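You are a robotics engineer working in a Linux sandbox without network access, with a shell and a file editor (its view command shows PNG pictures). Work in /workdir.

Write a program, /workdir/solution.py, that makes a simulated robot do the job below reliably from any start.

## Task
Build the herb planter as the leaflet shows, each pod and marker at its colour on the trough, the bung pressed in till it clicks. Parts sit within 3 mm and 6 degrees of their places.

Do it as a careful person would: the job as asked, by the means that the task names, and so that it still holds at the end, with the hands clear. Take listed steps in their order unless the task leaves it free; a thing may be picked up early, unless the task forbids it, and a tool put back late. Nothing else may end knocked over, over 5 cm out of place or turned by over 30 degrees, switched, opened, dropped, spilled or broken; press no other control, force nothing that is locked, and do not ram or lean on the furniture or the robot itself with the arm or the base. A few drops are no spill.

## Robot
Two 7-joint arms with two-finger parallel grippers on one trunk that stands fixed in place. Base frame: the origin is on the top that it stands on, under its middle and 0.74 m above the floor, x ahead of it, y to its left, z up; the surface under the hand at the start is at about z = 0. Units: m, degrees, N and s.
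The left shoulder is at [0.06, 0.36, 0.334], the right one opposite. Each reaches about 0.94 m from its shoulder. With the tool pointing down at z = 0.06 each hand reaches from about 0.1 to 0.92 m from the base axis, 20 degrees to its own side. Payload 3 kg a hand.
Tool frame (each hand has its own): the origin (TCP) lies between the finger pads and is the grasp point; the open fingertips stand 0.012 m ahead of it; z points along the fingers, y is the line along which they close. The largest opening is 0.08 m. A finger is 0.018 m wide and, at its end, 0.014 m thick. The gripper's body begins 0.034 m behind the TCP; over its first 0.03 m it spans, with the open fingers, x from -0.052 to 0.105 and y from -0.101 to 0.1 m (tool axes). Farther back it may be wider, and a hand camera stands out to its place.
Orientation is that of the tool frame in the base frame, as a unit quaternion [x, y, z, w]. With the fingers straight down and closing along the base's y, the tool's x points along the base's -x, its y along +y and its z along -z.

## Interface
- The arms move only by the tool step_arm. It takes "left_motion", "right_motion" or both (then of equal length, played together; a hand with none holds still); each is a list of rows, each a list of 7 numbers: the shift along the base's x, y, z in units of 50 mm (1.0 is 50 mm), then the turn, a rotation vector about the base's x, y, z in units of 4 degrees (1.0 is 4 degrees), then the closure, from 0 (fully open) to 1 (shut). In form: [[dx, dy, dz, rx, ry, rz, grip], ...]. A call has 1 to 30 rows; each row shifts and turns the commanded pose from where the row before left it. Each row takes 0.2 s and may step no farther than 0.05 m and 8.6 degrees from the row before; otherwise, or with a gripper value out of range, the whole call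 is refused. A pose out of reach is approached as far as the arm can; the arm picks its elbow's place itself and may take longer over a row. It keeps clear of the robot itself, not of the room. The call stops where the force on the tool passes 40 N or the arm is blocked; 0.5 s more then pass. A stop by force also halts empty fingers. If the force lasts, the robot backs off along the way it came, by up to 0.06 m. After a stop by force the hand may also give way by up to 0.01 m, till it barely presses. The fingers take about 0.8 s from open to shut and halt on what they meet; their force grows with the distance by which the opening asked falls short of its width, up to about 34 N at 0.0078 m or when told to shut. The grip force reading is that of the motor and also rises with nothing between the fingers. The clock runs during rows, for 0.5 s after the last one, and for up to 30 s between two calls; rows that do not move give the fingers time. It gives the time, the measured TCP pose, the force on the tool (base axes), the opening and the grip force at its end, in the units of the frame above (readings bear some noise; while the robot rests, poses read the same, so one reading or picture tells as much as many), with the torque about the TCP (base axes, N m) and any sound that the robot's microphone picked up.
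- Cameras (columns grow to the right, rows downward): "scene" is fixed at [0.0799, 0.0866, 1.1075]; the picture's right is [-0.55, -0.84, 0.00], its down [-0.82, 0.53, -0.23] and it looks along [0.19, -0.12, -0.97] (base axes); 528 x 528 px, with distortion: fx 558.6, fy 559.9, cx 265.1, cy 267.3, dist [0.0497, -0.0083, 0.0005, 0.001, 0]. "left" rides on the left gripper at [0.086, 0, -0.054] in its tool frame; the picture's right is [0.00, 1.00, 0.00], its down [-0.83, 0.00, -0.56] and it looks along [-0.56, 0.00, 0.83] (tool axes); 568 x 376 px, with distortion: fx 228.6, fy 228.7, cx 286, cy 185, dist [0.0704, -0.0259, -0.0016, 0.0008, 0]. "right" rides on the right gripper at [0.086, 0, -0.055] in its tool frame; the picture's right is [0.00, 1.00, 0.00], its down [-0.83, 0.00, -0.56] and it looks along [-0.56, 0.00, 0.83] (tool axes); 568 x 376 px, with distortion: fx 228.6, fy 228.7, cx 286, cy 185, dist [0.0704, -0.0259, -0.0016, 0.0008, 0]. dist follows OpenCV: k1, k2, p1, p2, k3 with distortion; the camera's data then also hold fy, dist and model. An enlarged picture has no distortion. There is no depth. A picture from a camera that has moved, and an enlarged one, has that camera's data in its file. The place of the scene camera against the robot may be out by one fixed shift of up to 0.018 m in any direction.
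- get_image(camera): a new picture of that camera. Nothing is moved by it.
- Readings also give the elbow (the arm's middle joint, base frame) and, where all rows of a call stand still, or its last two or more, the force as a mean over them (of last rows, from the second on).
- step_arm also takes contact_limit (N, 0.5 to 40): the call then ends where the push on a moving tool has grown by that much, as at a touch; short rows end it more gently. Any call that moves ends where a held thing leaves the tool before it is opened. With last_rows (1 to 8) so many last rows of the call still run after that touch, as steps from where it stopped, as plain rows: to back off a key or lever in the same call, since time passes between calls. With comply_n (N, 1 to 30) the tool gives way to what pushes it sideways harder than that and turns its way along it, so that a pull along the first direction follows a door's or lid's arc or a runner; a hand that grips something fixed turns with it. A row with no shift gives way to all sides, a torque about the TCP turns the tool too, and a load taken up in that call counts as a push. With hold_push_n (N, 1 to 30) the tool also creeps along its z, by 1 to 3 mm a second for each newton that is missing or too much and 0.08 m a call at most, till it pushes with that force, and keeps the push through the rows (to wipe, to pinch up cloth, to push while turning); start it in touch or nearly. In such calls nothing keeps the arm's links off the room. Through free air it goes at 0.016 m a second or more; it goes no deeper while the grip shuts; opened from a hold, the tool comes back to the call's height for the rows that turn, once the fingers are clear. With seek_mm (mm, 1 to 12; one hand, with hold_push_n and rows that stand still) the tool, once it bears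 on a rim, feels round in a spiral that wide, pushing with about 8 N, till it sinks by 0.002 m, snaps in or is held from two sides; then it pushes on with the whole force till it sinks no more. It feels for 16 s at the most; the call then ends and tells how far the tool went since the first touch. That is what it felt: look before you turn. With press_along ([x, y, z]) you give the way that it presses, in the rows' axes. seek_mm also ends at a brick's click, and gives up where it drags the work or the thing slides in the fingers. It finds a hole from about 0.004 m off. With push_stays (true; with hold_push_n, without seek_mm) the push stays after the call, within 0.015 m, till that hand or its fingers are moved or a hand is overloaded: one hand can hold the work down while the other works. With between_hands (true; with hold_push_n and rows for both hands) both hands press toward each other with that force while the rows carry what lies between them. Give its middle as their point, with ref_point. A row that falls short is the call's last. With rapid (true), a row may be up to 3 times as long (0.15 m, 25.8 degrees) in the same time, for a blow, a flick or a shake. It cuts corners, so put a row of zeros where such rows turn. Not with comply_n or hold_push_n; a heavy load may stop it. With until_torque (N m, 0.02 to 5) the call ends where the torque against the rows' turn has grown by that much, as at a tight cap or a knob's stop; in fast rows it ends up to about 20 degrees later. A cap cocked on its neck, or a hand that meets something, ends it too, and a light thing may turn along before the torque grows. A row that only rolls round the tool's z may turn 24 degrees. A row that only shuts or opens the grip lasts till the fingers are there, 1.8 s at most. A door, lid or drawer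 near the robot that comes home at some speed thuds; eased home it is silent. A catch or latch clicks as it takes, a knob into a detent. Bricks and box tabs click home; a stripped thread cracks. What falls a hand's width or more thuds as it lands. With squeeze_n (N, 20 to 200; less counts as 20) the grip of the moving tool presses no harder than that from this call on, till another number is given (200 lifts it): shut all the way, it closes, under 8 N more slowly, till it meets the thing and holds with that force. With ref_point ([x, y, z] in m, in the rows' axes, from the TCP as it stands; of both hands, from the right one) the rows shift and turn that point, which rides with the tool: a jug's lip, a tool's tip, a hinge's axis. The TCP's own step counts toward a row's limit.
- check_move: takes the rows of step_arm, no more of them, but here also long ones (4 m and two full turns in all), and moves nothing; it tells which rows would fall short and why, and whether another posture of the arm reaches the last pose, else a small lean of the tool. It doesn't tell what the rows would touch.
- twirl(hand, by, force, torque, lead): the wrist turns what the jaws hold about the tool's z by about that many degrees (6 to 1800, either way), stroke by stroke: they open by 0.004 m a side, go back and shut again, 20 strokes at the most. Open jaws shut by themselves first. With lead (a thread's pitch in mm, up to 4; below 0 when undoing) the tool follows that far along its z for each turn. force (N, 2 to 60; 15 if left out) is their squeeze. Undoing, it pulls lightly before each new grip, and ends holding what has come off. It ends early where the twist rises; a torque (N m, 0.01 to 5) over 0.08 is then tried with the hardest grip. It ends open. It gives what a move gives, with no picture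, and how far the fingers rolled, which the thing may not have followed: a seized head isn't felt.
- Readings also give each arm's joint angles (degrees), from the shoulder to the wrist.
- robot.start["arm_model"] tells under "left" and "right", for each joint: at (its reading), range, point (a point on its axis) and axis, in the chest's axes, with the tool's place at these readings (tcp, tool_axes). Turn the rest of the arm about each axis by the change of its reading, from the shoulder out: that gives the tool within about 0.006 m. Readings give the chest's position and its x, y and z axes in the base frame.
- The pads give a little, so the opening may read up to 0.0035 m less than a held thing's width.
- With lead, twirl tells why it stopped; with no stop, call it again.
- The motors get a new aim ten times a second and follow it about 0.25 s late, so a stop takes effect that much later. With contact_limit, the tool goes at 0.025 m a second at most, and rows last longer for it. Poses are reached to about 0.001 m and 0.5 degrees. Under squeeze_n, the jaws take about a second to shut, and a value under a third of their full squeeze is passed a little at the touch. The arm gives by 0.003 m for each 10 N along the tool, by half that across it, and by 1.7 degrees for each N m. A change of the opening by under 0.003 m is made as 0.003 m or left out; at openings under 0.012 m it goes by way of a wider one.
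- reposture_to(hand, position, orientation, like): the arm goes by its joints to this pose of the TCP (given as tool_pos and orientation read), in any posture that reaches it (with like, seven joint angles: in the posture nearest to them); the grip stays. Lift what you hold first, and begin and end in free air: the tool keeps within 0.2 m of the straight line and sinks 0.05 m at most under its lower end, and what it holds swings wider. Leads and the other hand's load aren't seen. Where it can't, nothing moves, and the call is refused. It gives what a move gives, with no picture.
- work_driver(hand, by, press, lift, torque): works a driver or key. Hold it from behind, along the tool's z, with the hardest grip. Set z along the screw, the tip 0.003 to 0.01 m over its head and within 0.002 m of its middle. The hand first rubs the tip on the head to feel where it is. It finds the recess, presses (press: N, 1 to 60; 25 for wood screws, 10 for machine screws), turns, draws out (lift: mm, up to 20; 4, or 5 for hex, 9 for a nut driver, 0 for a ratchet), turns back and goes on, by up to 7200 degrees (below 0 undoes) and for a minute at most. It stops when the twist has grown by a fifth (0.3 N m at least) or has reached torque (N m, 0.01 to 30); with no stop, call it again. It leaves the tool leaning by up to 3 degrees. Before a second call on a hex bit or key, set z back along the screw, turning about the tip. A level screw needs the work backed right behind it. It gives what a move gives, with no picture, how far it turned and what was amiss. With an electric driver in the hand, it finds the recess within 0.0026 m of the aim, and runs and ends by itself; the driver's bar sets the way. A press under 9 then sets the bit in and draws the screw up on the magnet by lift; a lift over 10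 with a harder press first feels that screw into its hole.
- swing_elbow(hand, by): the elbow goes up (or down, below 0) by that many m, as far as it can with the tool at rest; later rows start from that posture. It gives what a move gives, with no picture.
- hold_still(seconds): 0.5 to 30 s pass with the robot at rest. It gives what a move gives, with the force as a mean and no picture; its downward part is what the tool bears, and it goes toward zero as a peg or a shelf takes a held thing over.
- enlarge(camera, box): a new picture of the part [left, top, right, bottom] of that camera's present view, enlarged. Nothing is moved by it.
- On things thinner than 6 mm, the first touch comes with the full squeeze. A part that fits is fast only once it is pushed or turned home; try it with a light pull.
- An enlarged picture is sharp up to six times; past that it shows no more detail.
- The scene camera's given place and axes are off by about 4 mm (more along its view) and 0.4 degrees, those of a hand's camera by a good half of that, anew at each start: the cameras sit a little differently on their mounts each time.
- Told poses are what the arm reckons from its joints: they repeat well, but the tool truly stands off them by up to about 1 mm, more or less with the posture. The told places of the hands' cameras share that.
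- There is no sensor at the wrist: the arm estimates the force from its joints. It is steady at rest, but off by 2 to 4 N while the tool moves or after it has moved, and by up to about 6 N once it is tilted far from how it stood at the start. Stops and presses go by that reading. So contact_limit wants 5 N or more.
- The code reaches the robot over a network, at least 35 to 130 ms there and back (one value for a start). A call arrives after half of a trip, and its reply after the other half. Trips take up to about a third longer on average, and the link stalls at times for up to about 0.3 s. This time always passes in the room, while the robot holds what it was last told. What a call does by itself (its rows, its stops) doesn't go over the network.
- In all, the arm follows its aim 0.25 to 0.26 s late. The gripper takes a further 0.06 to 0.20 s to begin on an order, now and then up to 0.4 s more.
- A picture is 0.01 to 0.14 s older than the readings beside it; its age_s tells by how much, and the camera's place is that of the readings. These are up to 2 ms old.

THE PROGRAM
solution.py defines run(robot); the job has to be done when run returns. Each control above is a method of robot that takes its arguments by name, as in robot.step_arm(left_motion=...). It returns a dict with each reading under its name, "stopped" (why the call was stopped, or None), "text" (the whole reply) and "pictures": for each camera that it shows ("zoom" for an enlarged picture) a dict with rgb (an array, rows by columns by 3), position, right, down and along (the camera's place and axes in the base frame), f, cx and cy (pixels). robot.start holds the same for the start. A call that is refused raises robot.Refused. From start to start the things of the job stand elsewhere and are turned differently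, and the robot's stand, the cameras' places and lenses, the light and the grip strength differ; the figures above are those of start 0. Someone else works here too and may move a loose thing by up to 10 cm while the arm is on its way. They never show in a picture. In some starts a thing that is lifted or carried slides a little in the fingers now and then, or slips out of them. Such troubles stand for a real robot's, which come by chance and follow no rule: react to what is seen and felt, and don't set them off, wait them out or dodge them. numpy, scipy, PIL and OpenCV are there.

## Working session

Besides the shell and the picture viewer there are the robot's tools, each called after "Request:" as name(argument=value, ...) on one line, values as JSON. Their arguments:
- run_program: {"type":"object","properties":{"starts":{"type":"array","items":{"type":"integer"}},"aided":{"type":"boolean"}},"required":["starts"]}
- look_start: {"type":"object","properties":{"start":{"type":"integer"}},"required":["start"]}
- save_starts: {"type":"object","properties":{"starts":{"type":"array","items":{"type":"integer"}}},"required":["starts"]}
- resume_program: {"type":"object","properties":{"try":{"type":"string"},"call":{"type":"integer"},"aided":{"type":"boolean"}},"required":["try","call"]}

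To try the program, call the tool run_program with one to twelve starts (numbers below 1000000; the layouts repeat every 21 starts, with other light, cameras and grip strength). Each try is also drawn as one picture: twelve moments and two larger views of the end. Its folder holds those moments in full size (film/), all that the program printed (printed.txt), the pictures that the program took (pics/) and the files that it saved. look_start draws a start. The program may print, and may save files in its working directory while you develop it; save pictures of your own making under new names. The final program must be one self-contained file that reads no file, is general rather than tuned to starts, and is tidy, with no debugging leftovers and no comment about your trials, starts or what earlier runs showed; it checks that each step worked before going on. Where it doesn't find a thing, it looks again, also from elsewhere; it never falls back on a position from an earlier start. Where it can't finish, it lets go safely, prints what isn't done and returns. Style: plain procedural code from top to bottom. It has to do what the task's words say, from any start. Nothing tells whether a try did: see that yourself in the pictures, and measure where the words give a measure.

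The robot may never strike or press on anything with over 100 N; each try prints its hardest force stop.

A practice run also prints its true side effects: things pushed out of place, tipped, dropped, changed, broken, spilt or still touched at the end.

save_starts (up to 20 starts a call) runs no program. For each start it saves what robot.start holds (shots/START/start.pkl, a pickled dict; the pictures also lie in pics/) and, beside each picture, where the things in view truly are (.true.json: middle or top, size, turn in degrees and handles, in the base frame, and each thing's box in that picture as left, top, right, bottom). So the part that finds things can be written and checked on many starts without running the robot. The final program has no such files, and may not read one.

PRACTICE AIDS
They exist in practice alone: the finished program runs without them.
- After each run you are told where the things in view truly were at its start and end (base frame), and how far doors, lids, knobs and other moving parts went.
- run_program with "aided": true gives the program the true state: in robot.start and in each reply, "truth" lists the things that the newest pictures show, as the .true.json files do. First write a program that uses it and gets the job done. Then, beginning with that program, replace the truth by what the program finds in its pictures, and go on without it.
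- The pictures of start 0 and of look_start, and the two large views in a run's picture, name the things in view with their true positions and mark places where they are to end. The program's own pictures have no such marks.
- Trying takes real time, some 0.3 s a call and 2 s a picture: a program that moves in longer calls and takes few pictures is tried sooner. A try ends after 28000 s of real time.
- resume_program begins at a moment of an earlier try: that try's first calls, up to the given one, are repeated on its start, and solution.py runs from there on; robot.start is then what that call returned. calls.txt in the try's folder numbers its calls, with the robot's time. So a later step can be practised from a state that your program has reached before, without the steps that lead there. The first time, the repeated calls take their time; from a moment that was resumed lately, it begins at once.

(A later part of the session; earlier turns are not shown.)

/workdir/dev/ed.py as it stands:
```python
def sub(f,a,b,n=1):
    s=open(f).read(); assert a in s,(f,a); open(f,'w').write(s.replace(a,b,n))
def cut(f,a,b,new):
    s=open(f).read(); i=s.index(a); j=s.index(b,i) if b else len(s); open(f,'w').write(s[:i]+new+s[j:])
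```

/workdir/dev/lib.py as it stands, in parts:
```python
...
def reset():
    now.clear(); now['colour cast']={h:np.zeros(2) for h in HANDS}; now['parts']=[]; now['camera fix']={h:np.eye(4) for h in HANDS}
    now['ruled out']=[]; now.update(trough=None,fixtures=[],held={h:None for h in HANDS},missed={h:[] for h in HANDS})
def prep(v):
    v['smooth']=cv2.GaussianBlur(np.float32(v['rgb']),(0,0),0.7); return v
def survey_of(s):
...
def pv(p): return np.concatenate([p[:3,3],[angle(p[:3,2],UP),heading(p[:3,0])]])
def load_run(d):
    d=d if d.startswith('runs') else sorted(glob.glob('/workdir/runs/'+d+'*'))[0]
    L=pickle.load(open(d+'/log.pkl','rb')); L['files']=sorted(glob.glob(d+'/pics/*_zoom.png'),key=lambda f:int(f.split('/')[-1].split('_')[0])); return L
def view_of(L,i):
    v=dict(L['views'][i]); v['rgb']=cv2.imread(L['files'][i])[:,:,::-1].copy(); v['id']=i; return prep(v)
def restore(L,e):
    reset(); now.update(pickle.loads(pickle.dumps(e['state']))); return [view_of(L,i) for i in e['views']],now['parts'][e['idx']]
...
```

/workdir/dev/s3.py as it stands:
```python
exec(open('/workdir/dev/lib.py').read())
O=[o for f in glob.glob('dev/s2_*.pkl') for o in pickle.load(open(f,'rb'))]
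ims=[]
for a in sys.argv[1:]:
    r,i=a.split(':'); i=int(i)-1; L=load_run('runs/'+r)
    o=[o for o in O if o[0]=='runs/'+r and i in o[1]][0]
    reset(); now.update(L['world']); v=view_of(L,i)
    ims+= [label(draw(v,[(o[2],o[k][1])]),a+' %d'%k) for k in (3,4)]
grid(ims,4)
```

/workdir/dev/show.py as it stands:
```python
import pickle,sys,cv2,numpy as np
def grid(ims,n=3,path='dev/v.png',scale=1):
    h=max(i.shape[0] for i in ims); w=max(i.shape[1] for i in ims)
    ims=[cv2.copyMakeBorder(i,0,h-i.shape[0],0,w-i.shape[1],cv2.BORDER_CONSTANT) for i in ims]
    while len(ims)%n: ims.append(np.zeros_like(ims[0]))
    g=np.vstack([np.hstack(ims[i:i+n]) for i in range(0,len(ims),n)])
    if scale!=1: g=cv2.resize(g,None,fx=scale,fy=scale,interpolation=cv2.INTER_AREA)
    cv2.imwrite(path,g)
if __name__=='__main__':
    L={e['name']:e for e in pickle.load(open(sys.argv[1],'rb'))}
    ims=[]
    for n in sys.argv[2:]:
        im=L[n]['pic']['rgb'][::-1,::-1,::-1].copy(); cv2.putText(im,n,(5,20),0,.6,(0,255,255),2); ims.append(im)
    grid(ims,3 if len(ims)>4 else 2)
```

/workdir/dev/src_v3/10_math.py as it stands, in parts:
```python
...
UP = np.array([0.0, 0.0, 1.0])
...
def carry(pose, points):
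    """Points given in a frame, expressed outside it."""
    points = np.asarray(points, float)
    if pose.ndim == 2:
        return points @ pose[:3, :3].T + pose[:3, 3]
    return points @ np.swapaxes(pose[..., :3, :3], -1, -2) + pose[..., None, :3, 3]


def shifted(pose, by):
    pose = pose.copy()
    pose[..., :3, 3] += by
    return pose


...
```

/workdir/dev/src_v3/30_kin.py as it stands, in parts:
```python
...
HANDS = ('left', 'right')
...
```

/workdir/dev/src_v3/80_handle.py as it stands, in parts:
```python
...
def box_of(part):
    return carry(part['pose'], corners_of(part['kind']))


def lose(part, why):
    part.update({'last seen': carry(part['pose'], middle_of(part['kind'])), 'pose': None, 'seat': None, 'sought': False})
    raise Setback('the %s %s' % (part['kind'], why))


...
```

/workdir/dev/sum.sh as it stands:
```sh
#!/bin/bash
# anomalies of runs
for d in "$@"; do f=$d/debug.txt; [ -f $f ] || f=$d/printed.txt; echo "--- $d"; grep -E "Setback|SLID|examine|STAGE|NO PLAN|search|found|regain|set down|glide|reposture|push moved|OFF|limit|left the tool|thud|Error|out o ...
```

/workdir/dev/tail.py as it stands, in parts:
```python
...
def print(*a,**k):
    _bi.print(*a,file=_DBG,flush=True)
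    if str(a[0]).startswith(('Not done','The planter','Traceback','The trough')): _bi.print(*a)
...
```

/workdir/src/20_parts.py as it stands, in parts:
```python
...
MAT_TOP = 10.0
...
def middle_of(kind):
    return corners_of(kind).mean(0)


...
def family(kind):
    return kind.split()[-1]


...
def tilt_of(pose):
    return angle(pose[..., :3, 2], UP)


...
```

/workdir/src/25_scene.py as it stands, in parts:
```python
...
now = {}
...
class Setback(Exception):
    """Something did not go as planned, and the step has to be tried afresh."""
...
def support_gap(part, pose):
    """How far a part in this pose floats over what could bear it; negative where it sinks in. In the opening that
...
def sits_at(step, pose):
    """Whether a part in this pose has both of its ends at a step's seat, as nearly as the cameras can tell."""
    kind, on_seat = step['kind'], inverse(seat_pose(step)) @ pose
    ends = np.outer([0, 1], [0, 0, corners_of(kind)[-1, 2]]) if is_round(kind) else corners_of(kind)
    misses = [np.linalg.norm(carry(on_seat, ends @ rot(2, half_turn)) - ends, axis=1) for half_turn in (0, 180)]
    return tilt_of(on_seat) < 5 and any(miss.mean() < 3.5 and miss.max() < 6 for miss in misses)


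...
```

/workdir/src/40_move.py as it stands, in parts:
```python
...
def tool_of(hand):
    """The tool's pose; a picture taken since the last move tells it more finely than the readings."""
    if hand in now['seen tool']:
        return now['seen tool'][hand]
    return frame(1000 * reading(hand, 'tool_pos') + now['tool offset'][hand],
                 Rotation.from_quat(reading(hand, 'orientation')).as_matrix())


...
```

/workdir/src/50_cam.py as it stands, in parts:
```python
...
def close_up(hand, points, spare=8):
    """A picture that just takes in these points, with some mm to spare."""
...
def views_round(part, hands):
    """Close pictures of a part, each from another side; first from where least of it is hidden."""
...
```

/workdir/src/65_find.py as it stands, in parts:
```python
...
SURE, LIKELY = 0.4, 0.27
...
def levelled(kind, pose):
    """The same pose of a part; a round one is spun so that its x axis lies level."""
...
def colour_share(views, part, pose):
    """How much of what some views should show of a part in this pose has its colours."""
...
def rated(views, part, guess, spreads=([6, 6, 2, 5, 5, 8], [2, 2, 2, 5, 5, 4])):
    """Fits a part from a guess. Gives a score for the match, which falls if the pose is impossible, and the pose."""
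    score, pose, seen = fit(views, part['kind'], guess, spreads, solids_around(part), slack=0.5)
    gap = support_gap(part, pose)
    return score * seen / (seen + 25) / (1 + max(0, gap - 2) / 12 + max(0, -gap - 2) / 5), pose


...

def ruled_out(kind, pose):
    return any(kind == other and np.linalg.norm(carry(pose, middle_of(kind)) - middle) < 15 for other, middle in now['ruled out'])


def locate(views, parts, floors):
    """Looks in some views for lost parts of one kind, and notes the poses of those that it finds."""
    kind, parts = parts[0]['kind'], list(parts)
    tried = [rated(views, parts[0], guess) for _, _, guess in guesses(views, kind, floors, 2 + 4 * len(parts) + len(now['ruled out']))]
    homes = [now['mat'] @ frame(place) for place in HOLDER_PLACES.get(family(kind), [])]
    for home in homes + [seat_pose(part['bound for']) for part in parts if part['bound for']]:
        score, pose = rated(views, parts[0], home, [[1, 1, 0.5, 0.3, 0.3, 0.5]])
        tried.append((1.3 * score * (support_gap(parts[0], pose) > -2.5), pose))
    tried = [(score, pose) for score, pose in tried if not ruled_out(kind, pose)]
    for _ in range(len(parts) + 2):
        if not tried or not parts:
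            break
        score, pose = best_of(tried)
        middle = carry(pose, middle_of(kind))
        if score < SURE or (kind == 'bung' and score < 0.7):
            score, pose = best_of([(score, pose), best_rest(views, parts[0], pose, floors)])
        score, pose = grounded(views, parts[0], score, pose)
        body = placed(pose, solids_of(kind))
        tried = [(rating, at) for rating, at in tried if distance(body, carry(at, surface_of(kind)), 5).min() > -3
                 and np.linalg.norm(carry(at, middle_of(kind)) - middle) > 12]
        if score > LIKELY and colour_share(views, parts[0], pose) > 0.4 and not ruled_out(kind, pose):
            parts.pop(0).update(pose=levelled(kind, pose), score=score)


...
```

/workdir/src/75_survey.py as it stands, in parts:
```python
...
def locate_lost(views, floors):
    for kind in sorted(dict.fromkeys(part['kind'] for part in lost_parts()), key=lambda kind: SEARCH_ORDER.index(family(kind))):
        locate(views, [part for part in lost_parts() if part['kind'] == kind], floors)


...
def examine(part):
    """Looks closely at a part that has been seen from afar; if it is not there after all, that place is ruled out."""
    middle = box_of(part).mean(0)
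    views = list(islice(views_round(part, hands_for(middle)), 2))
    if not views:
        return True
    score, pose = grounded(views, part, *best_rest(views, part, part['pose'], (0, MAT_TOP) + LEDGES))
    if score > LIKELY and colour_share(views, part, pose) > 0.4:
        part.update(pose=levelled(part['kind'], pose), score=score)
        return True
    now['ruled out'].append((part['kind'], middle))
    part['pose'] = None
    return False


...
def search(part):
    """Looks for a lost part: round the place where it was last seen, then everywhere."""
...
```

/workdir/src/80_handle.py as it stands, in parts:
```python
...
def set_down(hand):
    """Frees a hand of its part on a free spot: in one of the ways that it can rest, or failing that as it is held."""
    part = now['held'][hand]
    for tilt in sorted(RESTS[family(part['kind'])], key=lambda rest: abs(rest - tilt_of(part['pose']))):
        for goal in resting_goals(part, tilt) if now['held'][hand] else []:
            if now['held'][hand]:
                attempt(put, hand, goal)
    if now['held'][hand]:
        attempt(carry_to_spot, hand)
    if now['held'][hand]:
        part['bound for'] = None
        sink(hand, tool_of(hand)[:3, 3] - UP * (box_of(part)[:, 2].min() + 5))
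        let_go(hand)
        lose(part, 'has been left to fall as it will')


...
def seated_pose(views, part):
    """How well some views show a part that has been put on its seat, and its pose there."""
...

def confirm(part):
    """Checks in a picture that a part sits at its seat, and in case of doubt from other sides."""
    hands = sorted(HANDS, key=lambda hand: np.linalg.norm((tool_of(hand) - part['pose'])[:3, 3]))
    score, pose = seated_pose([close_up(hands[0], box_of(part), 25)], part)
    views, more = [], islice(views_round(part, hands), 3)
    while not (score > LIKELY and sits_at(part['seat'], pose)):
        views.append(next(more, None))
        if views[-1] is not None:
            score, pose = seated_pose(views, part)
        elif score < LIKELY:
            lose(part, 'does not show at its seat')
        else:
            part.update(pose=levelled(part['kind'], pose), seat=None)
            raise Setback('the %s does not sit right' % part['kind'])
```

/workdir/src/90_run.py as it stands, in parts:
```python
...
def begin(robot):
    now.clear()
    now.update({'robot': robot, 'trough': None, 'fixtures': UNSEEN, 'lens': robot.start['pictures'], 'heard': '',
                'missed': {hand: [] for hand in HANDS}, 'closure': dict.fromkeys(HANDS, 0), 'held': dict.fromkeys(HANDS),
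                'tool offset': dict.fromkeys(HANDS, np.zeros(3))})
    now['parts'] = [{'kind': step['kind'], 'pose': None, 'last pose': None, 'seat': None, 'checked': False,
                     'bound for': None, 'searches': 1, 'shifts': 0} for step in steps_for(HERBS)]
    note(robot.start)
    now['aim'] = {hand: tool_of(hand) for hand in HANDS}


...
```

```bash
cd /workdir && export OMP_NUM_THREADS=1 OPENBLAS_NUM_THREADS=1 && cat > dev/e1.py <<'E'
exec(open('dev/ed.py').read())
cut('src/80_handle.py','    views, more = [], islice',None,'''    views, more = [], views_round(part, hands)
    for _ in range(3):
        if score > LIKELY and sits_at(part['seat'], pose):
            return
        views += islice(more, 1)
        score, pose = seated_pose(views, part)
    if score < LIKELY:
        lose(part, 'does not show at its seat')
    if not sits_at(part['seat'], pose):
        part.update(pose=levelled(part['kind'], pose), seat=None)
        raise Setback('the %s does not sit right' % part['kind'])
''')
sub('src/80_handle.py','has been left to fall as it will','has been set down as it was held')
E
python3 dev/e1.py; cat > dev/s5.py <<'E'
exec(open('/workdir/dev/lib.py').read())
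import re,os
for d in sys.argv[1:]:
    L=load_run(d); f=d+'/debug.txt' if os.path.exists(d+'/debug.txt') else d+'/printed.txt'
    n=int(re.search(r'\[ *\d+ +(\d+)\] survey',open(f).read()).group(1))
    reset(); now.update(pickle.loads(pickle.dumps(L['world']))); now['ruled out']=[]
    old=[(p['kind'],p['pose']) for p in now['parts']]
    for p in now['parts']: p['pose']=None
    views=[view_of(L,i) for i in range(n)]; t0=time.process_time()
    locate_lost(views,(0,MAT_TOP)); msg=[]
    for p in now['parts']:
        if p['pose'] is None: msg.append(p['kind']+' LOST'); continue
        e=min([(np.linalg.norm(carry(p['pose'],middle_of(k))-carry(o,middle_of(k))),abs(tilt_of(o)-tilt_of(p['pose']))) for k,o in old if k==p['kind'] and o is not None]+[(999,0)])
        if e[0]>3 or e[1]>5: msg.append('%s off %.0f %.0f (%.2f) %s'%(p['kind'],*e,p['score'],pv(p['pose']).round()))
    # confirm events
    for e in L['fits']:
        if e['tag']=='confirm':
            v,part=restore(L,e); part['seat']=part['seat'] or None
            if not part['seat']: continue
            s,pose=seated_pose(v,part); ok=s>LIKELY and sits_at(part['seat'],pose)
            was=e['result'][0]>LIKELY and sits_at(part['seat'],e['result'][1])
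            if ok!=was or not ok: msg.append('confirm %s pic %d %s was %s %.2f %s'%(part['kind'],e['views'][-1]+1,ok,was,s,(pose-part['pose'])[:3,3].round(1)))
            if ok:
                now['trough']=e['state']['trough']; p0=part['pose']; part['pose']=shifted(p0,-7*UP); s,pose=seated_pose(v,part)
                if abs((pose-p0)[2,3])>3.5 and s>LIKELY: msg.append('blind '+part['kind'])
    print(d,n,'%.0fs'%(time.process_time()-t0),msg,flush=True)
E
(python3 dev/s5.py runs/030_start1[035] runs/030_start2 runs/029_start1* runs/029_start3 > dev/o1.txt 2>&1 &  python3 dev/s5.py runs/030_start1[689] runs/030_start20 runs/030_start7 runs/029_start[68] > dev/o2.txt 2>&1; wait); cat dev/o1.txt dev/o2.txt
```

```text
runs/030_start10 16 52s ['blind tube', 'blind float']
runs/030_start13 16 49s ['blind basket', 'blind purple marker', 'blind tube']
runs/030_start15 26 51s ['tube off 9 11 (0.69) [251. 187.  10.   0. 158.]', 'post off 8 0 (0.94) [416. 180.  10.   0. 103.]', 'bar off 65 0 (0.69) [ 446. -176.   50.    0.  -92.]', 'confirm tube pic 181 True was False 0.46 [ 0.3 -1.3 -0.1]', 'blind tube', 'confirm tube pic 182 False was False 0.27 [0.8 0.7 0.4]', 'confirm tube pic 183 True was False 0.30 [ 0.4 -0.1  0.8]', 'blind tube']
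runs/030_start2 16 66s ['dome LOST', 'confirm tube pic 133 False was False 0.46 [14.8 -3.5 -0.5]', 'confirm tube pic 134 False was False 0.50 [ 7.6 11.5 -3.9]', 'confirm tube pic 135 False was False 0.23 [ 0.1  1.5 -0.2]', 'confirm tube pic 136 False was False 0.26 [-0.1  1.8 -1. ]', 'confirm tube pic 141 False was False 0.52 [15.   0.3 -8. ]', 'confirm tube pic 142 False was False 0.51 [13.2  1.5 -5.9]', 'confirm tube pic 143 False was False 0.23 [ 1.1  0.9 -0.2]', 'confirm tube pic 144 False was False 0.24 [ 0.3 -1.5  1.7]', 'confirm tube pic 149 False was False 0.53 [12.4  0.1  5.7]', 'confirm tube pic 150 False was False 0.43 [ 6.3 -0.  -1. ]', 'confirm tube pic 151 False was False 0.24 [-0.5  1.9 -0.4]', 'confirm tube pic 152 False was False 0.24 [ 1.2  0.8 -0.6]', 'confirm tube pic 157 False was False 0.50 [10.8 -3.8  0.8]', 'confirm tube pic 158 True was False 0.30 [-0.4 -1.8 -0.5]', 'confirm tube pic 159 False was False 0.22 [ 0.2  1.  -0.4]', 'confirm tube pic 160 False was False 0.25 [-0.1  0.3  0.2]', 'confirm tube pic 165 False was False 0.49 [14.3 -3.2  4.1]', 'confirm tube pic 166 False was False 0.47 [ 8.  -0.4  1.7]', 'confirm tube pic 167 False was False 0.25 [0.4 0.9 0. ]', 'confirm tube pic 168 False was False 0.27 [ 0.4  1.  -0.3]', 'confirm tube pic 173 False was False 0.51 [16.3 -1.8 -6.6]', 'confirm tube pic 174 False was False 0.25 [-0.2  0.6 -0.2]', 'confirm tube pic 175 False was False 0.22 [-1.   1.   0.5]', 'confirm tube pic 176 False was False 0.24 [-0.4  2.1  1.1]', 'confirm tube pic 181 False was False 0.52 [12.8 -1.5  7.5]', 'confirm tube pic 182 False was False 0.52 [11.7  5.  -7.3]', 'confirm tube pic 183 False was False 0.37 [ 8.5  9.5 -8.6]', 'confirm tube pic 184 False was False 0.25 [0.6 0.5 0.9]', 'confirm tube pic 189 False was False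 0.49 [14.7  1.2 -5.9]', 'confirm tube pic 190 False was False 0.40 [4.9 0.6 0.4]', 'confirm tube pic 191 False was False 0.23 [ 0.7 -0.3  0.4]', 'confirm tube pic 192 False was False 0.23 [ 0.   1.1 -1. ]', 'confirm tube pic 197 False was False 0.46 [10.6 -4.4  2.3]', 'confirm tube pic 198 False was False 0.39 [11.4  1.  -3.9]', 'confirm tube pic 199 False was False 0.21 [ 0.7 -0.2 -0.6]', 'confirm tube pic 200 False was False 0.25 [-0.9  0.3 -0. ]']
runs/029_start11 16 47s []
runs/029_start12 16 50s ['blind tube', 'blind float']
runs/029_start3 16 43s ['blind tube', 'blind float']
runs/030_start16 16 51s ['blind yellow marker']
runs/030_start18 16 46s []
runs/030_start19 16 51s ['blind basket', 'blind yellow marker', 'blind float']
runs/030_start20 16 53s ['blind basket', 'blind dome', 'blind float']
runs/030_start7 18 42s []
runs/029_start6 16 45s ['blind dome', 'confirm dome pic 100 False was True 0.68 [6.5 2.5 5.5]', 'confirm purple marker pic 120 False was True 0.68 [-1.7  1.5  2.8]', 'blind float']
runs/029_start8 16 48s ['blind tube', 'blind float']
```

```bash
cd /workdir && export OMP_NUM_THREADS=1 OPENBLAS_NUM_THREADS=1 && cat > dev/s6.py <<'E'
exec(open('/workdir/dev/lib.py').read())
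L=load_run('runs/030_start2'); reset(); now.update(pickle.loads(pickle.dumps(L['world']))); views=[view_of(L,i) for i in range(16)]
for p in now['parts']:
    if p['kind']=='dome': print(pv(p['pose']),p['score'],rated(views,p,p['pose'])[0],colour_share(views,p,p['pose']),support_gap(p,p['pose']))
R={}
for d in sorted(glob.glob('runs/029*')+glob.glob('runs/030*')):
    L=load_run(d)
    for e in L['fits']:
        if e['tag']=='confirm':
            v,part=restore(L,e)
            if part['seat']: R.setdefault(family(part['kind']),[]).append(round(colour_share(v,part,part['pose']),2))
for k,v in R.items(): print(k,sorted(v)[:5] if k!='tube' else sorted(v))
E
python3 dev/s6.py | sed 's/np.float32//g; s/np.float64//g; s/[()]//g'; grep -A1 survey runs/030_start2/debug.txt | cut -c1-400;  grep -E "dome" runs/030_start2/debug.txt | cut -c1-200
```

```text
[ 447.67 -533.77    7.37   15.12   -1.26] 0.6061824155555539 0.6070291180075268 0.941229 -0.32387123
[ 265.3  -494.86    9.08    0.02  -17.66] 0.4620508710805826 0.4677458213373646 0.92274314 0.57211214
[578.4  -50.21  45.17 135.56 132.23] 0.3042111166469097 0.3283207894654764 0 0.23917067
plate [0.76, 0.84, 0.84, 0.89, 0.92]
basket [0, 0, 0, 0, 0]
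pod [1.0, 1.0, 1.0, 1.0, 1.0]
dome [0.95, 1.0, 1.0, 1.0, 1.0]
marker [0.75, 0.78, 0.78, 0.79, 0.79]
tube [0.0, 0.0, 0.0, 0.0, 0.0, 0.0, 0.0, 0.0, 0.0, 0.0, 0.0, 0.0, 0.0, 0.0, 0.0, 0.0, 0.0, 0.0, 0.0, 0.0, 0.0, 0.0, 0.0, 0.0, 0.0, 0.0, 0.0, 0.0, 0.0, 0.0, 0.0, 0.0, 0.0, 0.0, 0.0, 0.0, 0.0, 0.0, 0.0, 0.03, 0.04, 0.06, 0.15, 0.16, 0.16, 0.18, 0.22]
float [0.99, 0.99, 0.99, 1.0, 1.0]
post [0.9, 0.93, 0.96, 0.96, 0.98]
bar [0.44, 0.45, 0.47, 0.48, 0.48]
[  38  16] survey ['green', 'purple', 'yellow'] [ 362.66 -132.86   -0.65    0.14  -91.32] {'left': array([-0.01,  0.52, -0.82, -0.07, -0.13,  0.06]), 'right': array([ 2.36, -1.69,  1.14,  0.13, -0.09,  0.02])}
    plate 0.75 | basket 0.57 | basket 0.55 | basket 0.49 | green pod 0.53 | purple pod 0.53 | yellow pod 0.70 | dome 0.61 t15 | dome 0.46 | dome 0.30 t135 | green marker 0.68 | purple marker 0.68 | yellow marker 0.57 | bung 0.57 | tube 0.50 | float 0.72 | post 0.88 | post 0.75 | bar 0.91
    plate 0.75 | basket 0.57 | basket 0.55 | basket 0.49 | green pod 0.53 | purple pod 0.53 | yellow pod 0.70 | dome 0.61 t15 | dome 0.46 | dome 0.30 t135 | green marker 0.68 | purple marker 0.68 | ye
[ 347  65] == dome: right cost 6 lean 8 yaw -91 at [ 448. -534.    7.   15.   -1.]  (0s)
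[ 383  72] == dome: right cost 12 lean 23 yaw -33 at [ 265. -495.    9.    0.  -18.]  (5s)
Setback: the dome cannot be taken as it seems to lie.
[ 421  79] search dome [592.13 -37.74  26.25]
[ 468  83] == dome: right cost 43 lean 11 yaw 178 at [525.  50.  40. 102.  88.] STAGE (6s)
Setback: the dome has to be taken another way.
Setback: the dome cannot be taken as it seems to lie.
[ 494  84] search dome [558.08  38.24  29.99]
[ 566  92] == dome: right cost 8 lean 7 yaw -127 at [371. -68.  80.   0.   8.]  (1s)
```

```bash
cd /workdir && export OMP_NUM_THREADS=1 OPENBLAS_NUM_THREADS=1 && cat > dev/s6.py <<'E'
exec(open('/workdir/dev/lib.py').read())
R={}
for d in sorted(glob.glob('runs/029*')+glob.glob('runs/030*')):
    L=load_run(d)
    for e in L['fits']:
        if e['tag']=='confirm' and not (d.endswith('030_start2') and e['kind']=='tube'): R.setdefault(family(e['kind']),[]).append(round(float(e['result'][0]),2))
for k,v in R.items(): print(k,sorted(v)[:8])
E
python3 dev/s6.py; cat > dev/e1.py <<'E'
exec(open('dev/ed.py').read())
sub('src/65_find.py','def ruled_out(','''def credible(views, part, score, pose):
    """Whether a find matches well, or fairly well and has the right colours."""
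    return score > SURE + 0.05 or (score > LIKELY and colour_share(views, part, pose) > 0.4)


def ruled_out(''')
sub('src/65_find.py','if score > LIKELY and colour_share(views, parts[0], pose) > 0.4 and','if credible(views, parts[0], score, pose) and')
sub('src/75_survey.py','if score > LIKELY and colour_share(views, part, pose) > 0.4:','if credible(views, part, score, pose):')
cut('src/80_handle.py','def confirm(',None,'''def confirm(part):
    """Checks in a picture that a part sits at its seat, and in case of doubt from other sides."""
    hands = sorted(HANDS, key=lambda hand: np.linalg.norm((tool_of(hand) - part['pose'])[:3, 3]))
    score, pose = seated_pose([close_up(hands[0], box_of(part), 25)], part)
    views, more = [], views_round(part, hands)
    for count in range(3):
        if score > SURE and sits_at(part['seat'], pose) and (count > 1 or not part['has stuck']):
            return
        views += islice(more, 1)
        score, pose = seated_pose(views, part)
    if score < (SURE + LIKELY) / 2:
        lose(part, 'does not show at its seat')
    if not sits_at(part['seat'], pose):
        part.update(pose=levelled(part['kind'], pose), seat=None)
        raise Setback('the %s does not sit right' % part['kind'])
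''')
sub('src/90_run.py',"'bound for': None, 'searches'","'bound for': None, 'has stuck': False, 'searches'")
E
python3 dev/e1.py; dev/build.sh dev/tail.py
```

```text
plate [0.73, 0.74, 0.74, 0.75, 0.75, 0.77, 0.77, 0.77]
basket [0.43, 0.46, 0.5, 0.5, 0.5, 0.5, 0.51, 0.51]
pod [0.79, 0.85, 0.87, 0.87, 0.88, 0.88, 0.89, 0.89]
dome [0.48, 0.5, 0.52, 0.53, 0.53, 0.54, 0.54, 0.55]
marker [0.66, 0.71, 0.71, 0.71, 0.71, 0.71, 0.71, 0.74]
tube [0.41, 0.42, 0.59, 0.6, 0.61, 0.61, 0.64, 0.66]
float [0.58, 0.59, 0.6, 0.61, 0.65, 0.65, 0.65, 0.68]
post [0.65, 0.76, 0.78, 0.78, 0.79, 0.81, 0.81, 0.82]
bar [0.47, 0.53, 0.55, 0.58, 0.59, 0.61, 0.62, 0.63]
2311 lines
```

Request:
run_program(starts=[2,7,15,16,18,19])

```text
start 2: the program ran to its end; ended at 1147 s after 562 calls; force stops 1, the hardest at 48 N; side effects: none; picture: runs/031_start2/film.png
truly, at the start (base frame, m): herb planter trough middle [0.362, -0.133, 0.041], turned -91.0 degrees; pot plate middle [0.258, -0.112, 0.018], turned -96.0 degrees; pot basket middle [0.264, -0.366, 0.038], turned -91.0 degrees; seedling dome middle [0.265, -0.494, 0.037], turned 121.0 degrees; basil pod middle [0.35, 0.092, 0.042], turned -91.0 degrees; basil marker middle [0.316, 0.158, 0.034], turned -91.0 degrees; pot basket middle [0.356, -0.368, 0.038], turned -91.0 degrees; seedling dome middle [0.354, -0.463, 0.037], turned -91.0 degrees; thyme pod middle [0.456, 0.076, 0.042], turned -26.0 degrees; thyme marker middle [0.371, 0.157, 0.034], turned -91.0 degrees; pot basket middle [0.485, -0.365, 0.038], turned 149.0 degrees; seedling dome middle [0.447, -0.54, 0.033], turned 36.0 degrees; chives pod middle [0.223, 0.087, 0.042], turned 69.0 degrees; chives marker middle [0.261, 0.159, 0.034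], turned -91.0 degrees; gauge tube middle [0.278, 0.224, 0.052], turned -91.0 degrees; level float middle [0.343, 0.223, 0.06], turned -91.0 degrees
truly, at the end (base frame, m): herb planter trough middle [0.363, -0.133, 0.041], turned -91.0 degrees; pot plate middle [0.371, -0.133, 0.074], turned -91.0 degrees; pot basket middle [0.369, -0.199, 0.063], turned -58.0 degrees; seedling dome middle [0.371, -0.133, 0.108], turned -168.0 degrees; basil pod middle [0.373, -0.068, 0.071], turned -122.0 degrees; basil marker middle [0.325, -0.066, 0.079], turned -92.0 degrees; pot basket middle [0.371, -0.133, 0.063], turned -47.0 degrees; seedling dome middle [0.37, -0.2, 0.108], turned -23.0 degrees; thyme pod middle [0.371, -0.133, 0.071], turned -50.0 degrees; thyme marker middle [0.324, -0.132, 0.079], turned -91.0 degrees; pot basket middle [0.372, -0.067, 0.063], turned -162.0 degrees; seedling dome middle [0.373, -0.066, 0.108], turned 98.0 degrees; chives pod middle [0.37, -0.2, 0.071], turned 36.0 degrees; chives marker middle [0.322, -0.198, 0.079], turned -91.0 degrees; gauge tube middle [0.33, -0.253, 0.06], turned 42.0 degrees; level float middle [0.33, -0.253, 0.068], turned -79.0 degrees
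The planter is built.

start 7: the program ran to its end; ended at 857 s after 472 calls; force stops 1, the hardest at 45 N; side effects: none; picture: runs/031_start7/film.png
truly, at the start (base frame, m): herb planter trough middle [0.362, -0.143, 0.041], turned -90.0 degrees; pot plate middle [0.221, -0.165, 0.018], turned 65.0 degrees; pot basket middle [0.289, -0.375, 0.038], turned -102.0 degrees; seedling dome middle [0.264, -0.526, 0.037], turned 123.0 degrees; basil pod middle [0.344, 0.082, 0.042], turned -90.0 degrees; basil marker middle [0.309, 0.147, 0.034], turned -90.0 degrees; pot basket middle [0.362, -0.378, 0.038], turned -90.0 degrees; seedling dome middle [0.37, -0.493, 0.037], turned 17.0 degrees; thyme pod middle [0.464, 0.086, 0.042], turned -157.0 degrees; thyme marker middle [0.364, 0.147, 0.034], turned -90.0 degrees; pot basket middle [0.493, -0.393, 0.038], turned 94.0 degrees; seedling dome middle [0.529, -0.495, 0.033], turned 140.0 degrees; chives pod middle [0.248, 0.01, 0.042], turned -27.0 degrees; chives marker middle [0.254, 0.147, 0.034], turned -90.0 degrees; gauge tube middle [0.269, 0.212, 0.052], turned -90.0 degrees; level float middle [0.334, 0.212, 0.06], turned -90.0 degrees
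truly, at the end (base frame, m): herb planter trough middle [0.362, -0.143, 0.041], turned -90.0 degrees; pot plate middle [0.371, -0.143, 0.074], turned 90.0 degrees; pot basket middle [0.37, -0.209, 0.063], turned -106.0 degrees; seedling dome middle [0.37, -0.208, 0.108], turned 164.0 degrees; basil pod middle [0.37, -0.077, 0.071], turned -108.0 degrees; basil marker middle [0.323, -0.077, 0.079], turned -90.0 degrees; pot basket middle [0.371, -0.143, 0.063], turned -41.0 degrees; seedling dome middle [0.371, -0.142, 0.108], turned 76.0 degrees; thyme pod middle [0.37, -0.143, 0.071], turned -169.0 degrees; thyme marker middle [0.323, -0.143, 0.079], turned -90.0 degrees; pot basket middle [0.371, -0.077, 0.063], turned 109.0 degrees; seedling dome middle [0.371, -0.076, 0.108], turned -175.0 degrees; chives pod middle [0.37, -0.208, 0.071], turned 15.0 degrees; chives marker middle [0.323, -0.209, 0.079], turned -90.0 degrees; gauge tube middle [0.333, -0.264, 0.06], turned 45.0 degrees; level float middle [0.333, -0.263, 0.068], turned -70.0 degrees
The planter is built.

start 15: the program ran to its end; ended at 906 s after 511 calls; force stops 0; side effects: none; picture: runs/031_start15/film.png
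truly, at the start (base frame, m): herb planter trough middle [0.329, -0.171, 0.041], turned -92.0 degrees; pot plate middle [0.215, -0.166, 0.018], turned -92.0 degrees; pot basket middle [0.218, -0.421, 0.038], turned 64.0 degrees; seedling dome middle [0.231, -0.533, 0.037], turned 91.0 degrees; basil pod middle [0.32, 0.055, 0.042], turned -92.0 degrees; basil marker middle [0.287, 0.121, 0.034], turned -92.0 degrees; pot basket middle [0.344, -0.436, 0.038], turned -58.0 degrees; seedling dome middle [0.437, -0.475, 0.037], turned 111.0 degrees; thyme pod middle [0.458, 0.097, 0.042], turned 124.0 degrees; thyme marker middle [0.342, 0.119, 0.034], turned -92.0 degrees; pot basket middle [0.461, -0.394, 0.038], turned -88.0 degrees; seedling dome middle [0.459, -0.575, 0.032], turned 164.0 degrees; chives pod middle [0.204, 0.055, 0.042], turned -6.0 degrees; chives marker middle [0.232, 0.123, 0.034], turned -92.0 degrees; gauge tube middle [0.25, 0.188, 0.052], turned -92.0 degrees; level float middle [0.315, 0.185, 0.06], turned -92.0 degrees
truly, at the end (base frame, m): herb planter trough middle [0.329, -0.171, 0.041], turned -92.0 degrees; pot plate middle [0.337, -0.171, 0.074], turned -92.0 degrees; pot basket middle [0.334, -0.237, 0.063], turned 143.0 degrees; seedling dome middle [0.334, -0.237, 0.108], turned -48.0 degrees; basil pod middle [0.34, -0.106, 0.071], turned -133.0 degrees; basil marker middle [0.293, -0.104, 0.079], turned -92.0 degrees; pot basket middle [0.337, -0.171, 0.063], turned 12.0 degrees; seedling dome middle [0.337, -0.17, 0.108], turned 170.0 degrees; thyme pod middle [0.338, -0.171, 0.071], turned -131.0 degrees; thyme marker middle [0.29, -0.17, 0.079], turned -92.0 degrees; pot basket middle [0.34, -0.105, 0.063], turned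 -19.0 degrees; seedling dome middle [0.34, -0.105, 0.108], turned 149.0 degrees; chives pod middle [0.334, -0.237, 0.071], turned 40.0 degrees; chives marker middle [0.288, -0.235, 0.079], turned -92.0 degrees; gauge tube middle [0.294, -0.291, 0.06], turned 129.0 degrees; level float middle [0.294, -0.291, 0.068], turned 139.0 degrees
The planter is built.

start 16: the program ran to its end; ended at 912 s after 503 calls; force stops 1, the hardest at 76 N; side effects: none; picture: runs/031_start16/film.png
truly, at the start (base frame, m): herb planter trough middle [0.349, -0.144, 0.041], turned -94.0 degrees; pot plate middle [0.235, -0.137, 0.018], turned -94.0 degrees; pot basket middle [0.258, -0.358, 0.038], turned -78.0 degrees; seedling dome middle [0.21, -0.521, 0.037], turned -3.0 degrees; basil pod middle [0.346, 0.081, 0.042], turned -94.0 degrees; basil marker middle [0.315, 0.149, 0.034], turned -94.0 degrees; pot basket middle [0.333, -0.379, 0.038], turned -94.0 degrees; seedling dome middle [0.327, -0.474, 0.037], turned -94.0 degrees; thyme pod middle [0.464, 0.084, 0.042], turned 93.0 degrees; thyme marker middle [0.37, 0.145, 0.034], turned -94.0 degrees; pot basket middle [0.455, -0.405, 0.038], turned 170.0 degrees; seedling dome middle [0.441, -0.557, 0.033], turned -14.0 degrees; chives pod middle [0.219, 0.097, 0.042], turned 29.0 degrees; chives marker middle [0.26, 0.152, 0.034], turned -94.0 degrees; gauge tube middle [0.279, 0.216, 0.052], turned -94.0 degrees; level float middle [0.344, 0.212, 0.06], turned -94.0 degrees
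truly, at the end (base frame, m): herb planter trough middle [0.349, -0.144, 0.041], turned -94.0 degrees; pot plate middle [0.358, -0.145, 0.074], turned -94.0 degrees; pot basket middle [0.357, -0.145, 0.063], turned -32.0 degrees; seedling dome middle [0.354, -0.211, 0.108], turned 81.0 degrees; basil pod middle [0.362, -0.079, 0.071], turned -131.0 degrees; basil marker middle [0.315, -0.076, 0.079], turned -94.0 degrees; pot basket middle [0.353, -0.211, 0.063], turned -91.0 degrees; seedling dome middle [0.357, -0.144, 0.108], turned 3.0 degrees; thyme pod middle [0.357, -0.144, 0.071], turned 53.0 degrees; thyme marker middle [0.311, -0.142, 0.079], turned -94.0 degrees; pot basket middle [0.362, -0.079, 0.063], turned -155.0 degrees; seedling dome middle [0.362, -0.079, 0.108], turned 45.0 degrees; chives pod middle [0.353, -0.211, 0.071], turned -41.0 degrees; chives marker middle [0.306, -0.208, 0.079], turned -94.0 degrees; gauge tube middle [0.311, -0.263, 0.06], turned 14.0 degrees; level float middle [0.311, -0.264, 0.068], turned -65.0 degrees
The planter is built.

start 18: the program ran to its end; ended at 988 s after 500 calls; force stops 0; side effects: none; picture: runs/031_start18/film.png
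truly, at the start (base frame, m): herb planter trough middle [0.288, -0.087, 0.041], turned -88.0 degrees; pot plate middle [0.174, -0.09, 0.018], turned -88.0 degrees; pot basket middle [0.196, -0.314, 0.038], turned -35.0 degrees; seedling dome middle [0.169, -0.438, 0.037], turned 62.0 degrees; basil pod middle [0.263, 0.137, 0.042], turned -88.0 degrees; basil marker middle [0.227, 0.201, 0.034], turned -88.0 degrees; pot basket middle [0.294, -0.322, 0.038], turned -88.0 degrees; seedling dome middle [0.313, -0.445, 0.037], turned -90.0 degrees; thyme pod middle [0.421, 0.184, 0.042], turned -63.0 degrees; thyme marker middle [0.282, 0.203, 0.034], turned -88.0 degrees; pot basket middle [0.386, -0.319, 0.038], turned -88.0 degrees; seedling dome middle [0.402, -0.462, 0.037], turned -7.0 degrees; chives pod middle [0.189, 0.135, 0.042], turned -88.0 degrees; chives marker middle [0.172, 0.2, 0.034], turned -88.0 degrees; gauge tube middle [0.185, 0.265, 0.052], turned -88.0 degrees; level float middle [0.25, 0.267, 0.06], turned -88.0 degrees
truly, at the end (base frame, m): herb planter trough middle [0.288, -0.087, 0.041], turned -88.0 degrees; pot plate middle [0.296, -0.087, 0.074], turned -88.0 degrees; pot basket middle [0.298, -0.153, 0.063], turned 9.0 degrees; seedling dome middle [0.298, -0.152, 0.108], turned 77.0 degrees; basil pod middle [0.295, -0.022, 0.071], turned -102.0 degrees; basil marker middle [0.248, -0.022, 0.079], turned -88.0 degrees; pot basket middle [0.296, -0.087, 0.063], turned -102.0 degrees; seedling dome middle [0.296, -0.086, 0.108], turned -33.0 degrees; thyme pod middle [0.296, -0.088, 0.071], turned -98.0 degrees; thyme marker middle [0.249, -0.088, 0.079], turned -88.0 degrees; pot basket middle [0.295, -0.021, 0.063], turned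 -72.0 degrees; seedling dome middle [0.295, -0.022, 0.108], turned 63.0 degrees; chives pod middle [0.299, -0.153, 0.071], turned -92.0 degrees; chives marker middle [0.252, -0.154, 0.079], turned 92.0 degrees; gauge tube middle [0.262, -0.209, 0.06], turned -103.0 degrees; level float middle [0.262, -0.209, 0.068], turned -40.0 degrees
The planter is built.

start 19: the program ran to its end; ended at 924 s after 501 calls; force stops 1, the hardest at 40 N; side effects: none; picture: runs/031_start19/film.png
truly, at the start (base frame, m): herb planter trough middle [0.357, -0.135, 0.041], turned -88.0 degrees; pot plate middle [0.217, -0.12, 0.018], turned -67.0 degrees; pot basket middle [0.225, -0.384, 0.038], turned -89.0 degrees; basil pod middle [0.331, 0.089, 0.042], turned -88.0 degrees; basil marker middle [0.294, 0.153, 0.034], turned -88.0 degrees; pot basket middle [0.364, -0.37, 0.038], turned -88.0 degrees; thyme pod middle [0.441, 0.081, 0.042], turned 154.0 degrees; thyme marker middle [0.349, 0.155, 0.034], turned -88.0 degrees; pot basket middle [0.436, -0.343, 0.038], turned 3.0 degrees; seedling dome middle [0.459, -0.462, 0.037], turned -88.0 degrees; chives pod middle [0.217, 0.027, 0.042], turned -2.0 degrees; chives marker middle [0.239, 0.151, 0.034], turned -88.0 degrees; gauge tube middle [0.252, 0.216, 0.052], turned -88.0 degrees; level float middle [0.317, 0.219, 0.06], turned -88.0 degrees; lamp post middle [0.419, 0.157, 0.095], turned -88.0 degrees; lamp post middle [0.417, 0.222, 0.095], turned -88.0 degrees
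truly, at the end (base frame, m): herb planter trough middle [0.356, -0.137, 0.041], turned -87.0 degrees; pot plate middle [0.364, -0.137, 0.074], turned -87.0 degrees; pot basket middle [0.367, -0.203, 0.063], turned -22.0 degrees; seedling dome middle [0.367, -0.202, 0.108], turned -114.0 degrees; basil pod middle [0.362, -0.07, 0.071], turned -112.0 degrees; basil marker middle [0.314, -0.073, 0.079], turned -88.0 degrees; pot basket middle [0.364, -0.137, 0.063], turned -26.0 degrees; seedling dome middle [0.364, -0.136, 0.108], turned -28.0 degrees; thyme pod middle [0.364, -0.136, 0.071], turned 130.0 degrees; thyme marker middle [0.318, -0.139, 0.079], turned -87.0 degrees; pot basket middle [0.361, -0.071, 0.063], turned 65.0 degrees; seedling dome middle [0.361, -0.07, 0.108], turned -62.0 degrees; chives pod middle [0.367, -0.202, 0.071], turned 42.0 degrees; chives marker middle [0.321, -0.205, 0.079], turned -87.0 degrees; gauge tube middle [0.333, -0.259, 0.06], turned 34.0 degrees; level float middle [0.332, -0.259, 0.068], turned -105.0 degrees
The planter is built.
```

```bash
cd /workdir && W=170 dev/sum.sh runs/031* | grep -v reposture; grep -B6 -A3 "limit at" runs/031_start16/debug.txt | cut -c1-260
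```

```text
--- runs/031_start15
[ 107  22]    push moved [ 0.2 -0.5 -6. ] F [0.1 3.8 9.9]
Setback: the basket is not where it was.
[ 133  25] search basket [ 461.07 -393.34   10.02]
[ 149  31]   examine basket [ 394. -386.   10.    0.   56.] 0.57 -> (array([ 394., -386.,   10.,    0.,   79.]), '0.53')
[ 149  31]   found (array([ 393.94, -386.33,   10.26,    0.06,   78.84]), '0.53')
[ 244  45]    glide [ 220.88 -418.42  157.1 ]
[ 439  81]    in hand 0.36 bottom [-2.54 -0.32 -0.4 ] top [0.59 0.08 0.11] turn [ 0.41 -3.44  0.15] SLID
[ 441  83]    in hand 0.44 bottom [4.35 1.19 1.41] top [-1.8 -0.4  0.6] turn [-1.67  6.71 -0.47] SLID
[ 657 121]    glide [ 218.9  -349.1   121.69]
[ 683 127]    push moved [-0.3  0.2 -1.4] F [-1.3  3.5  8.4]
--- runs/031_start16
[ 104  22]    push moved [ 0.2 -0.1 -0.2] F [-1.7  4.9  9.1]
[ 109  22]    push moved [ 1.5  0.4 -5.8] F [-0.6  1.1  0.2]
[ 373  69]    in hand 0.37 bottom [2.58 0.26 4.01] top [1.04 0.36 4.23] turn [ 0.1   1.69 -0.07] SLID
[ 499  92]    push moved [  0.1   0.2 -14.9] F [-3.8 -5.1 16.8]
[ 641 115]    push moved [-0.1  0.1 -1. ] F [-0.9  2.3  8.8]
[ 662 115]      stopped: stopped in row 2 (left hand): the force on the tool passed its limit at 76 N (the readings are from after the stop) 
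[ 681 117]      stopped: stopped in row 8 (left hand): the held thing left the tool 
Setback: the tube has slipped out of the fingers.
[ 685 117] search tube [281.71 215.04  88.15]
[ 702 123]   examine tube [280. 215.  10.   0. 163.] 0.70 -> (array([ 280.,  215.,   11.,    0., -127.]), '0.63')
[ 702 123]   found (array([ 280.16,  215.45,   11.24,    0.03, -126.5 ]), '0.63')
--- runs/031_start18
[ 588 103] == tube: right cost 28 lean 15 yaw -46 at [184. 264.   9.   0. 119.] STAGE (14s)
[ 727 122]    push moved [-0.1  0.4 -1. ] F [-1.6  4.  10.3]
[ 747 122]    push moved [ 0.   0.4 -4.4] F [-6.6  9.7 31.5]
--- runs/031_start19
[ 199  37]    glide [ 224.98 -382.58  169.46]
Setback: the yellow pod is not where it was.
[ 313  60] search yellow pod [218.17  27.78  10.42]
[ 329  66]   examine yellow pod [250.   0.   9.   0.  92.] 0.63 -> (array([ 250.,    0.,    9.,    0., -120.]), '0.78')
[ 329  66]   found (array([ 250.1 ,    0.28,    9.37,    0.12, -120.26]), '0.78')
[ 515 100]    push moved [ 0.  -0.1 -0.1] F [-1.4 -2.2 10.2]
[ 535 100]    push moved [ -1.2  -3.4 -15.8] F [6.6 0.3 6.2]
[ 681 123]    push moved [0. 0. 0.] F [-2.7  2.   8.6]
[ 690 123]    push moved [-2.3  1.7 -2.6] F [-0.8 -3.1  1.6]
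[ 711 123]      stopped: stopped in row 2 (left hand): the force on the tool passed its limit at 40 N (the readings are from after the stop) 
--- runs/031_start2
    plate 0.75 | basket 0.56 | basket 0.53 | basket 0.47 | green pod 0.52 | purple pod 0.52 | yellow pod 0.71 | dome 0.58 t15 | dome 0.47 | dome LOST | green marker 0.68 
[ 253  34]    push moved [ 0.2  0.  -0.2] F [-1.3  4.1  9.1]
[ 257  34]    push moved [ 0.2 -0.1 -5.7] F [ 0.2 -0.6 -1.3]
[ 585  93] search dome False
[ 641 103]   examine dome [ 354. -464.   10.    0.  168.] 0.60 -> (array([ 354., -464.,   11.,    0.,    5.]), '0.58')
[ 641 103]   found (array([ 354.05, -463.8 ,   10.53,    0.05,    5.18]), '0.58')
[ 699 112]      stopped: stopped in row 6 (right hand): the held thing left the tool 
Setback: the green marker has slipped out of the fingers.
[ 703 112] search green marker [316.17 157.46  71.61]
[ 723 118]   examine green marker [316. 158.  11.   0. -92.] 0.85 -> (array([316., 158.,  10.,   0.,  89.]), '0.67')
[ 723 118]   found (array([315.68, 158.07,  10.35,   0.05,  88.63]), '0.67')
[ 911 147]    push moved [-0.2  0.4 -1.1] F [-1.6  1.8  9.7]
[ 932 147]      stopped: stopped in row 2 (left hand): the force on the tool passed its limit at 48 N (the readings are from after the stop) 
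--- runs/031_start7
[ 621 119]    push moved [ 0.3  0.4 -0.8] F [-1.9  2.2  9.9]
[ 642 119]      stopped: stopped in row 2 (left hand): the force on the tool passed its limit at 45 N (the readings are from after the stop) 
[ 642 115]      stopped: stopped in row 6 (left hand): touch 
[ 642 115]    sink left 3.8 F [ 1.4 -0.1  1.2] off [ 0.  -0.1] at [-121.1   -29.83   67.76] open 26.6
[ 658 115]      stopped: stopped in row 15 (left hand): touch 
[ 658 115]    sink left 3.4 F [0.5 1.2 0.4] off [-0.24  0.09] at  open 0.0
[ 661 115]      stopped: None {'heard': 'snap'}
[ 661 115]    push moved [ 0.2  0.1 -4. ] F [-7.1 10.2 30. ]
[ 662 115]      stopped: stopped in row 2 (left hand): the force on the tool passed its limit at 76 N (the readings are from after the stop) 
[ 662 115] == tube: left cost 19 lean 15 yaw 151 at [280. 215.  10.   0. 151.]  (2s)
[ 669 116]    refit 0.53 (was 0.48) [ 1.54 -0.13  0.09] tilt 0.0 free 0.53/0.4
[ 673 117]    refit 0.60 (was 0.48) [ 0.02  0.   -0.24] tilt 0.0 free 0.60/0.4
```

```bash
cd /workdir && cat > dev/s7.py <<'E'
exec(open('/workdir/dev/lib.py').read())
L=load_run(sys.argv[1]); E=L['events']
i=[k for k,e in enumerate(E) if 'passed its limit' in e[1]][0]
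for e in E[i-2:i+2]:
    print('\n'.join(l[:230] for l in e[1].splitlines() if not l.startswith(('right','chest')) and 'elbow' not in l and 'allow' not in l)); print('--')
E
python3 dev/s7.py runs/031_start16; awk '$0~/6[56][0-9]\.[0-9]/' runs/031_start16/calls.txt | cut -c1-250 | tail -12
```

```text
t: 658.3
left_tool_pos: [0.3271, -0.0226, 0.1011]
left_orientation: [0.681, 0.732, -0.001, -0.001]
left_contact_force: [0.5, 1.2, 0.4]
left_moment: [-0.12, 0.14, -0.07]
left_opening: 0.0
left_gripper_force: 0.0
left_joint angles: [38.2, 12.7, 15.6, 143.7, -7.9, 24.3, -25.2]
stopped in row 15 (left hand): the force on the tool changed by as much as was asked; the commanded pose now lies on the row's line, as far along as the tool got
--
t: 661.2
left_tool_pos: [0.3273, -0.0225, 0.0971]
left_orientation: [0.681, 0.732, -0.001, 0.001]
left_contact_force: [-7.1, 10.2, 30.0]
left_mean force: [-6.32, 9.34, 26.67]
left_moment: [0.11, 0.15, -0.1]
left_opening: 0.0
left_gripper_force: 0.0
left_joint angles: [38.3, 13.3, 15.4, 143.7, -8.7, 23.6, -24.6]
heard: snap
--
t: 662.2
left_tool_pos: [0.3277, -0.0228, 0.0972]
left_orientation: [0.681, 0.732, -0.001, -0.001]
left_contact_force: [0.7, 1.0, 2.0]
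left_moment: [-0.17, 0.13, -0.19]
left_opening: 0.0
left_gripper_force: 0.0
left_joint angles: [38.2, 13.4, 15.5, 143.6, -8.5, 23.8, -24.8]
stops so far: 1, the hardest at 76 N
stopped in row 2 (left hand): the force on the tool passed its limit at 76 N (the readings are from after the stop); the commanded pose is now the measured one
--
t: 666.4
left_tool_pos: [0.3276, -0.0228, 0.0972]
left_orientation: [0.681, 0.732, -0.001, -0.001]
left_contact_force: [1.0, 0.9, 0.5]
left_mean force: [0.98, 0.91, 0.67]
left_moment: [-0.19, 0.15, -0.19]
left_opening: 0.03
left_gripper_force: 0.1
left_joint angles: [38.2, 13.4, 15.5, 143.6, -8.5, 23.8, -24.8]
stops so far: 1, the hardest at 76 N
--
356 650.8 s reposture_to
357 651.5 s step_arm
358 654.7 s step_arm
359 658.3 s step_arm
360 661.2 s step_arm
361 662.2 s step_arm
362 666.4 s step_arm
363 668.5 s reposture_to
364 669.2 s step_arm
365 669.2 s enlarge
```

```bash
cd /workdir && export OMP_NUM_THREADS=1 OPENBLAS_NUM_THREADS=1; (python3 dev/s2.py runs/031_start1[568] > dev/o1.txt 2>&1 &  python3 dev/s2.py runs/031_start19 runs/031_start[27] > dev/o2.txt 2>&1; wait); cat dev/o1.txt dev/o2.txt; python3 dev/s3.py 031_start15:80 031_start15:82 031_start16:68 031_start16:70
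```

```text
031_start15 [80, 81] dome 0.36 0.51 n132 | 0.03 0.56 SLID [-1.4 -0.3  2. ] [1.4 0.2 2.5]
031_start15 [82, 83] dome 0.45 0.47 n143 | 0.21 0.37 SLID [3.8 1.  1.3] [-1.7 -0.3  0.7]
031_start16 [68, 69] dome 0.37 0.62 n116 | 0.04 0.47 SLID [0.5 0.  3.2] [-0.3  0.1  3.3]
031_start16 [84, 85] dome 0.43 0.58 n130 | 0.13 0.23  [-4.7  0.  -7. ] [ 5.1 -0.  -1.7]
50.472164394 122
031_start19 [147, 148] post 0.73 0.74 n113 | 0.10 0.24  [-0.6  0.   1.5] [ 0.7 -0.   1.5]
49.278831373 120
```

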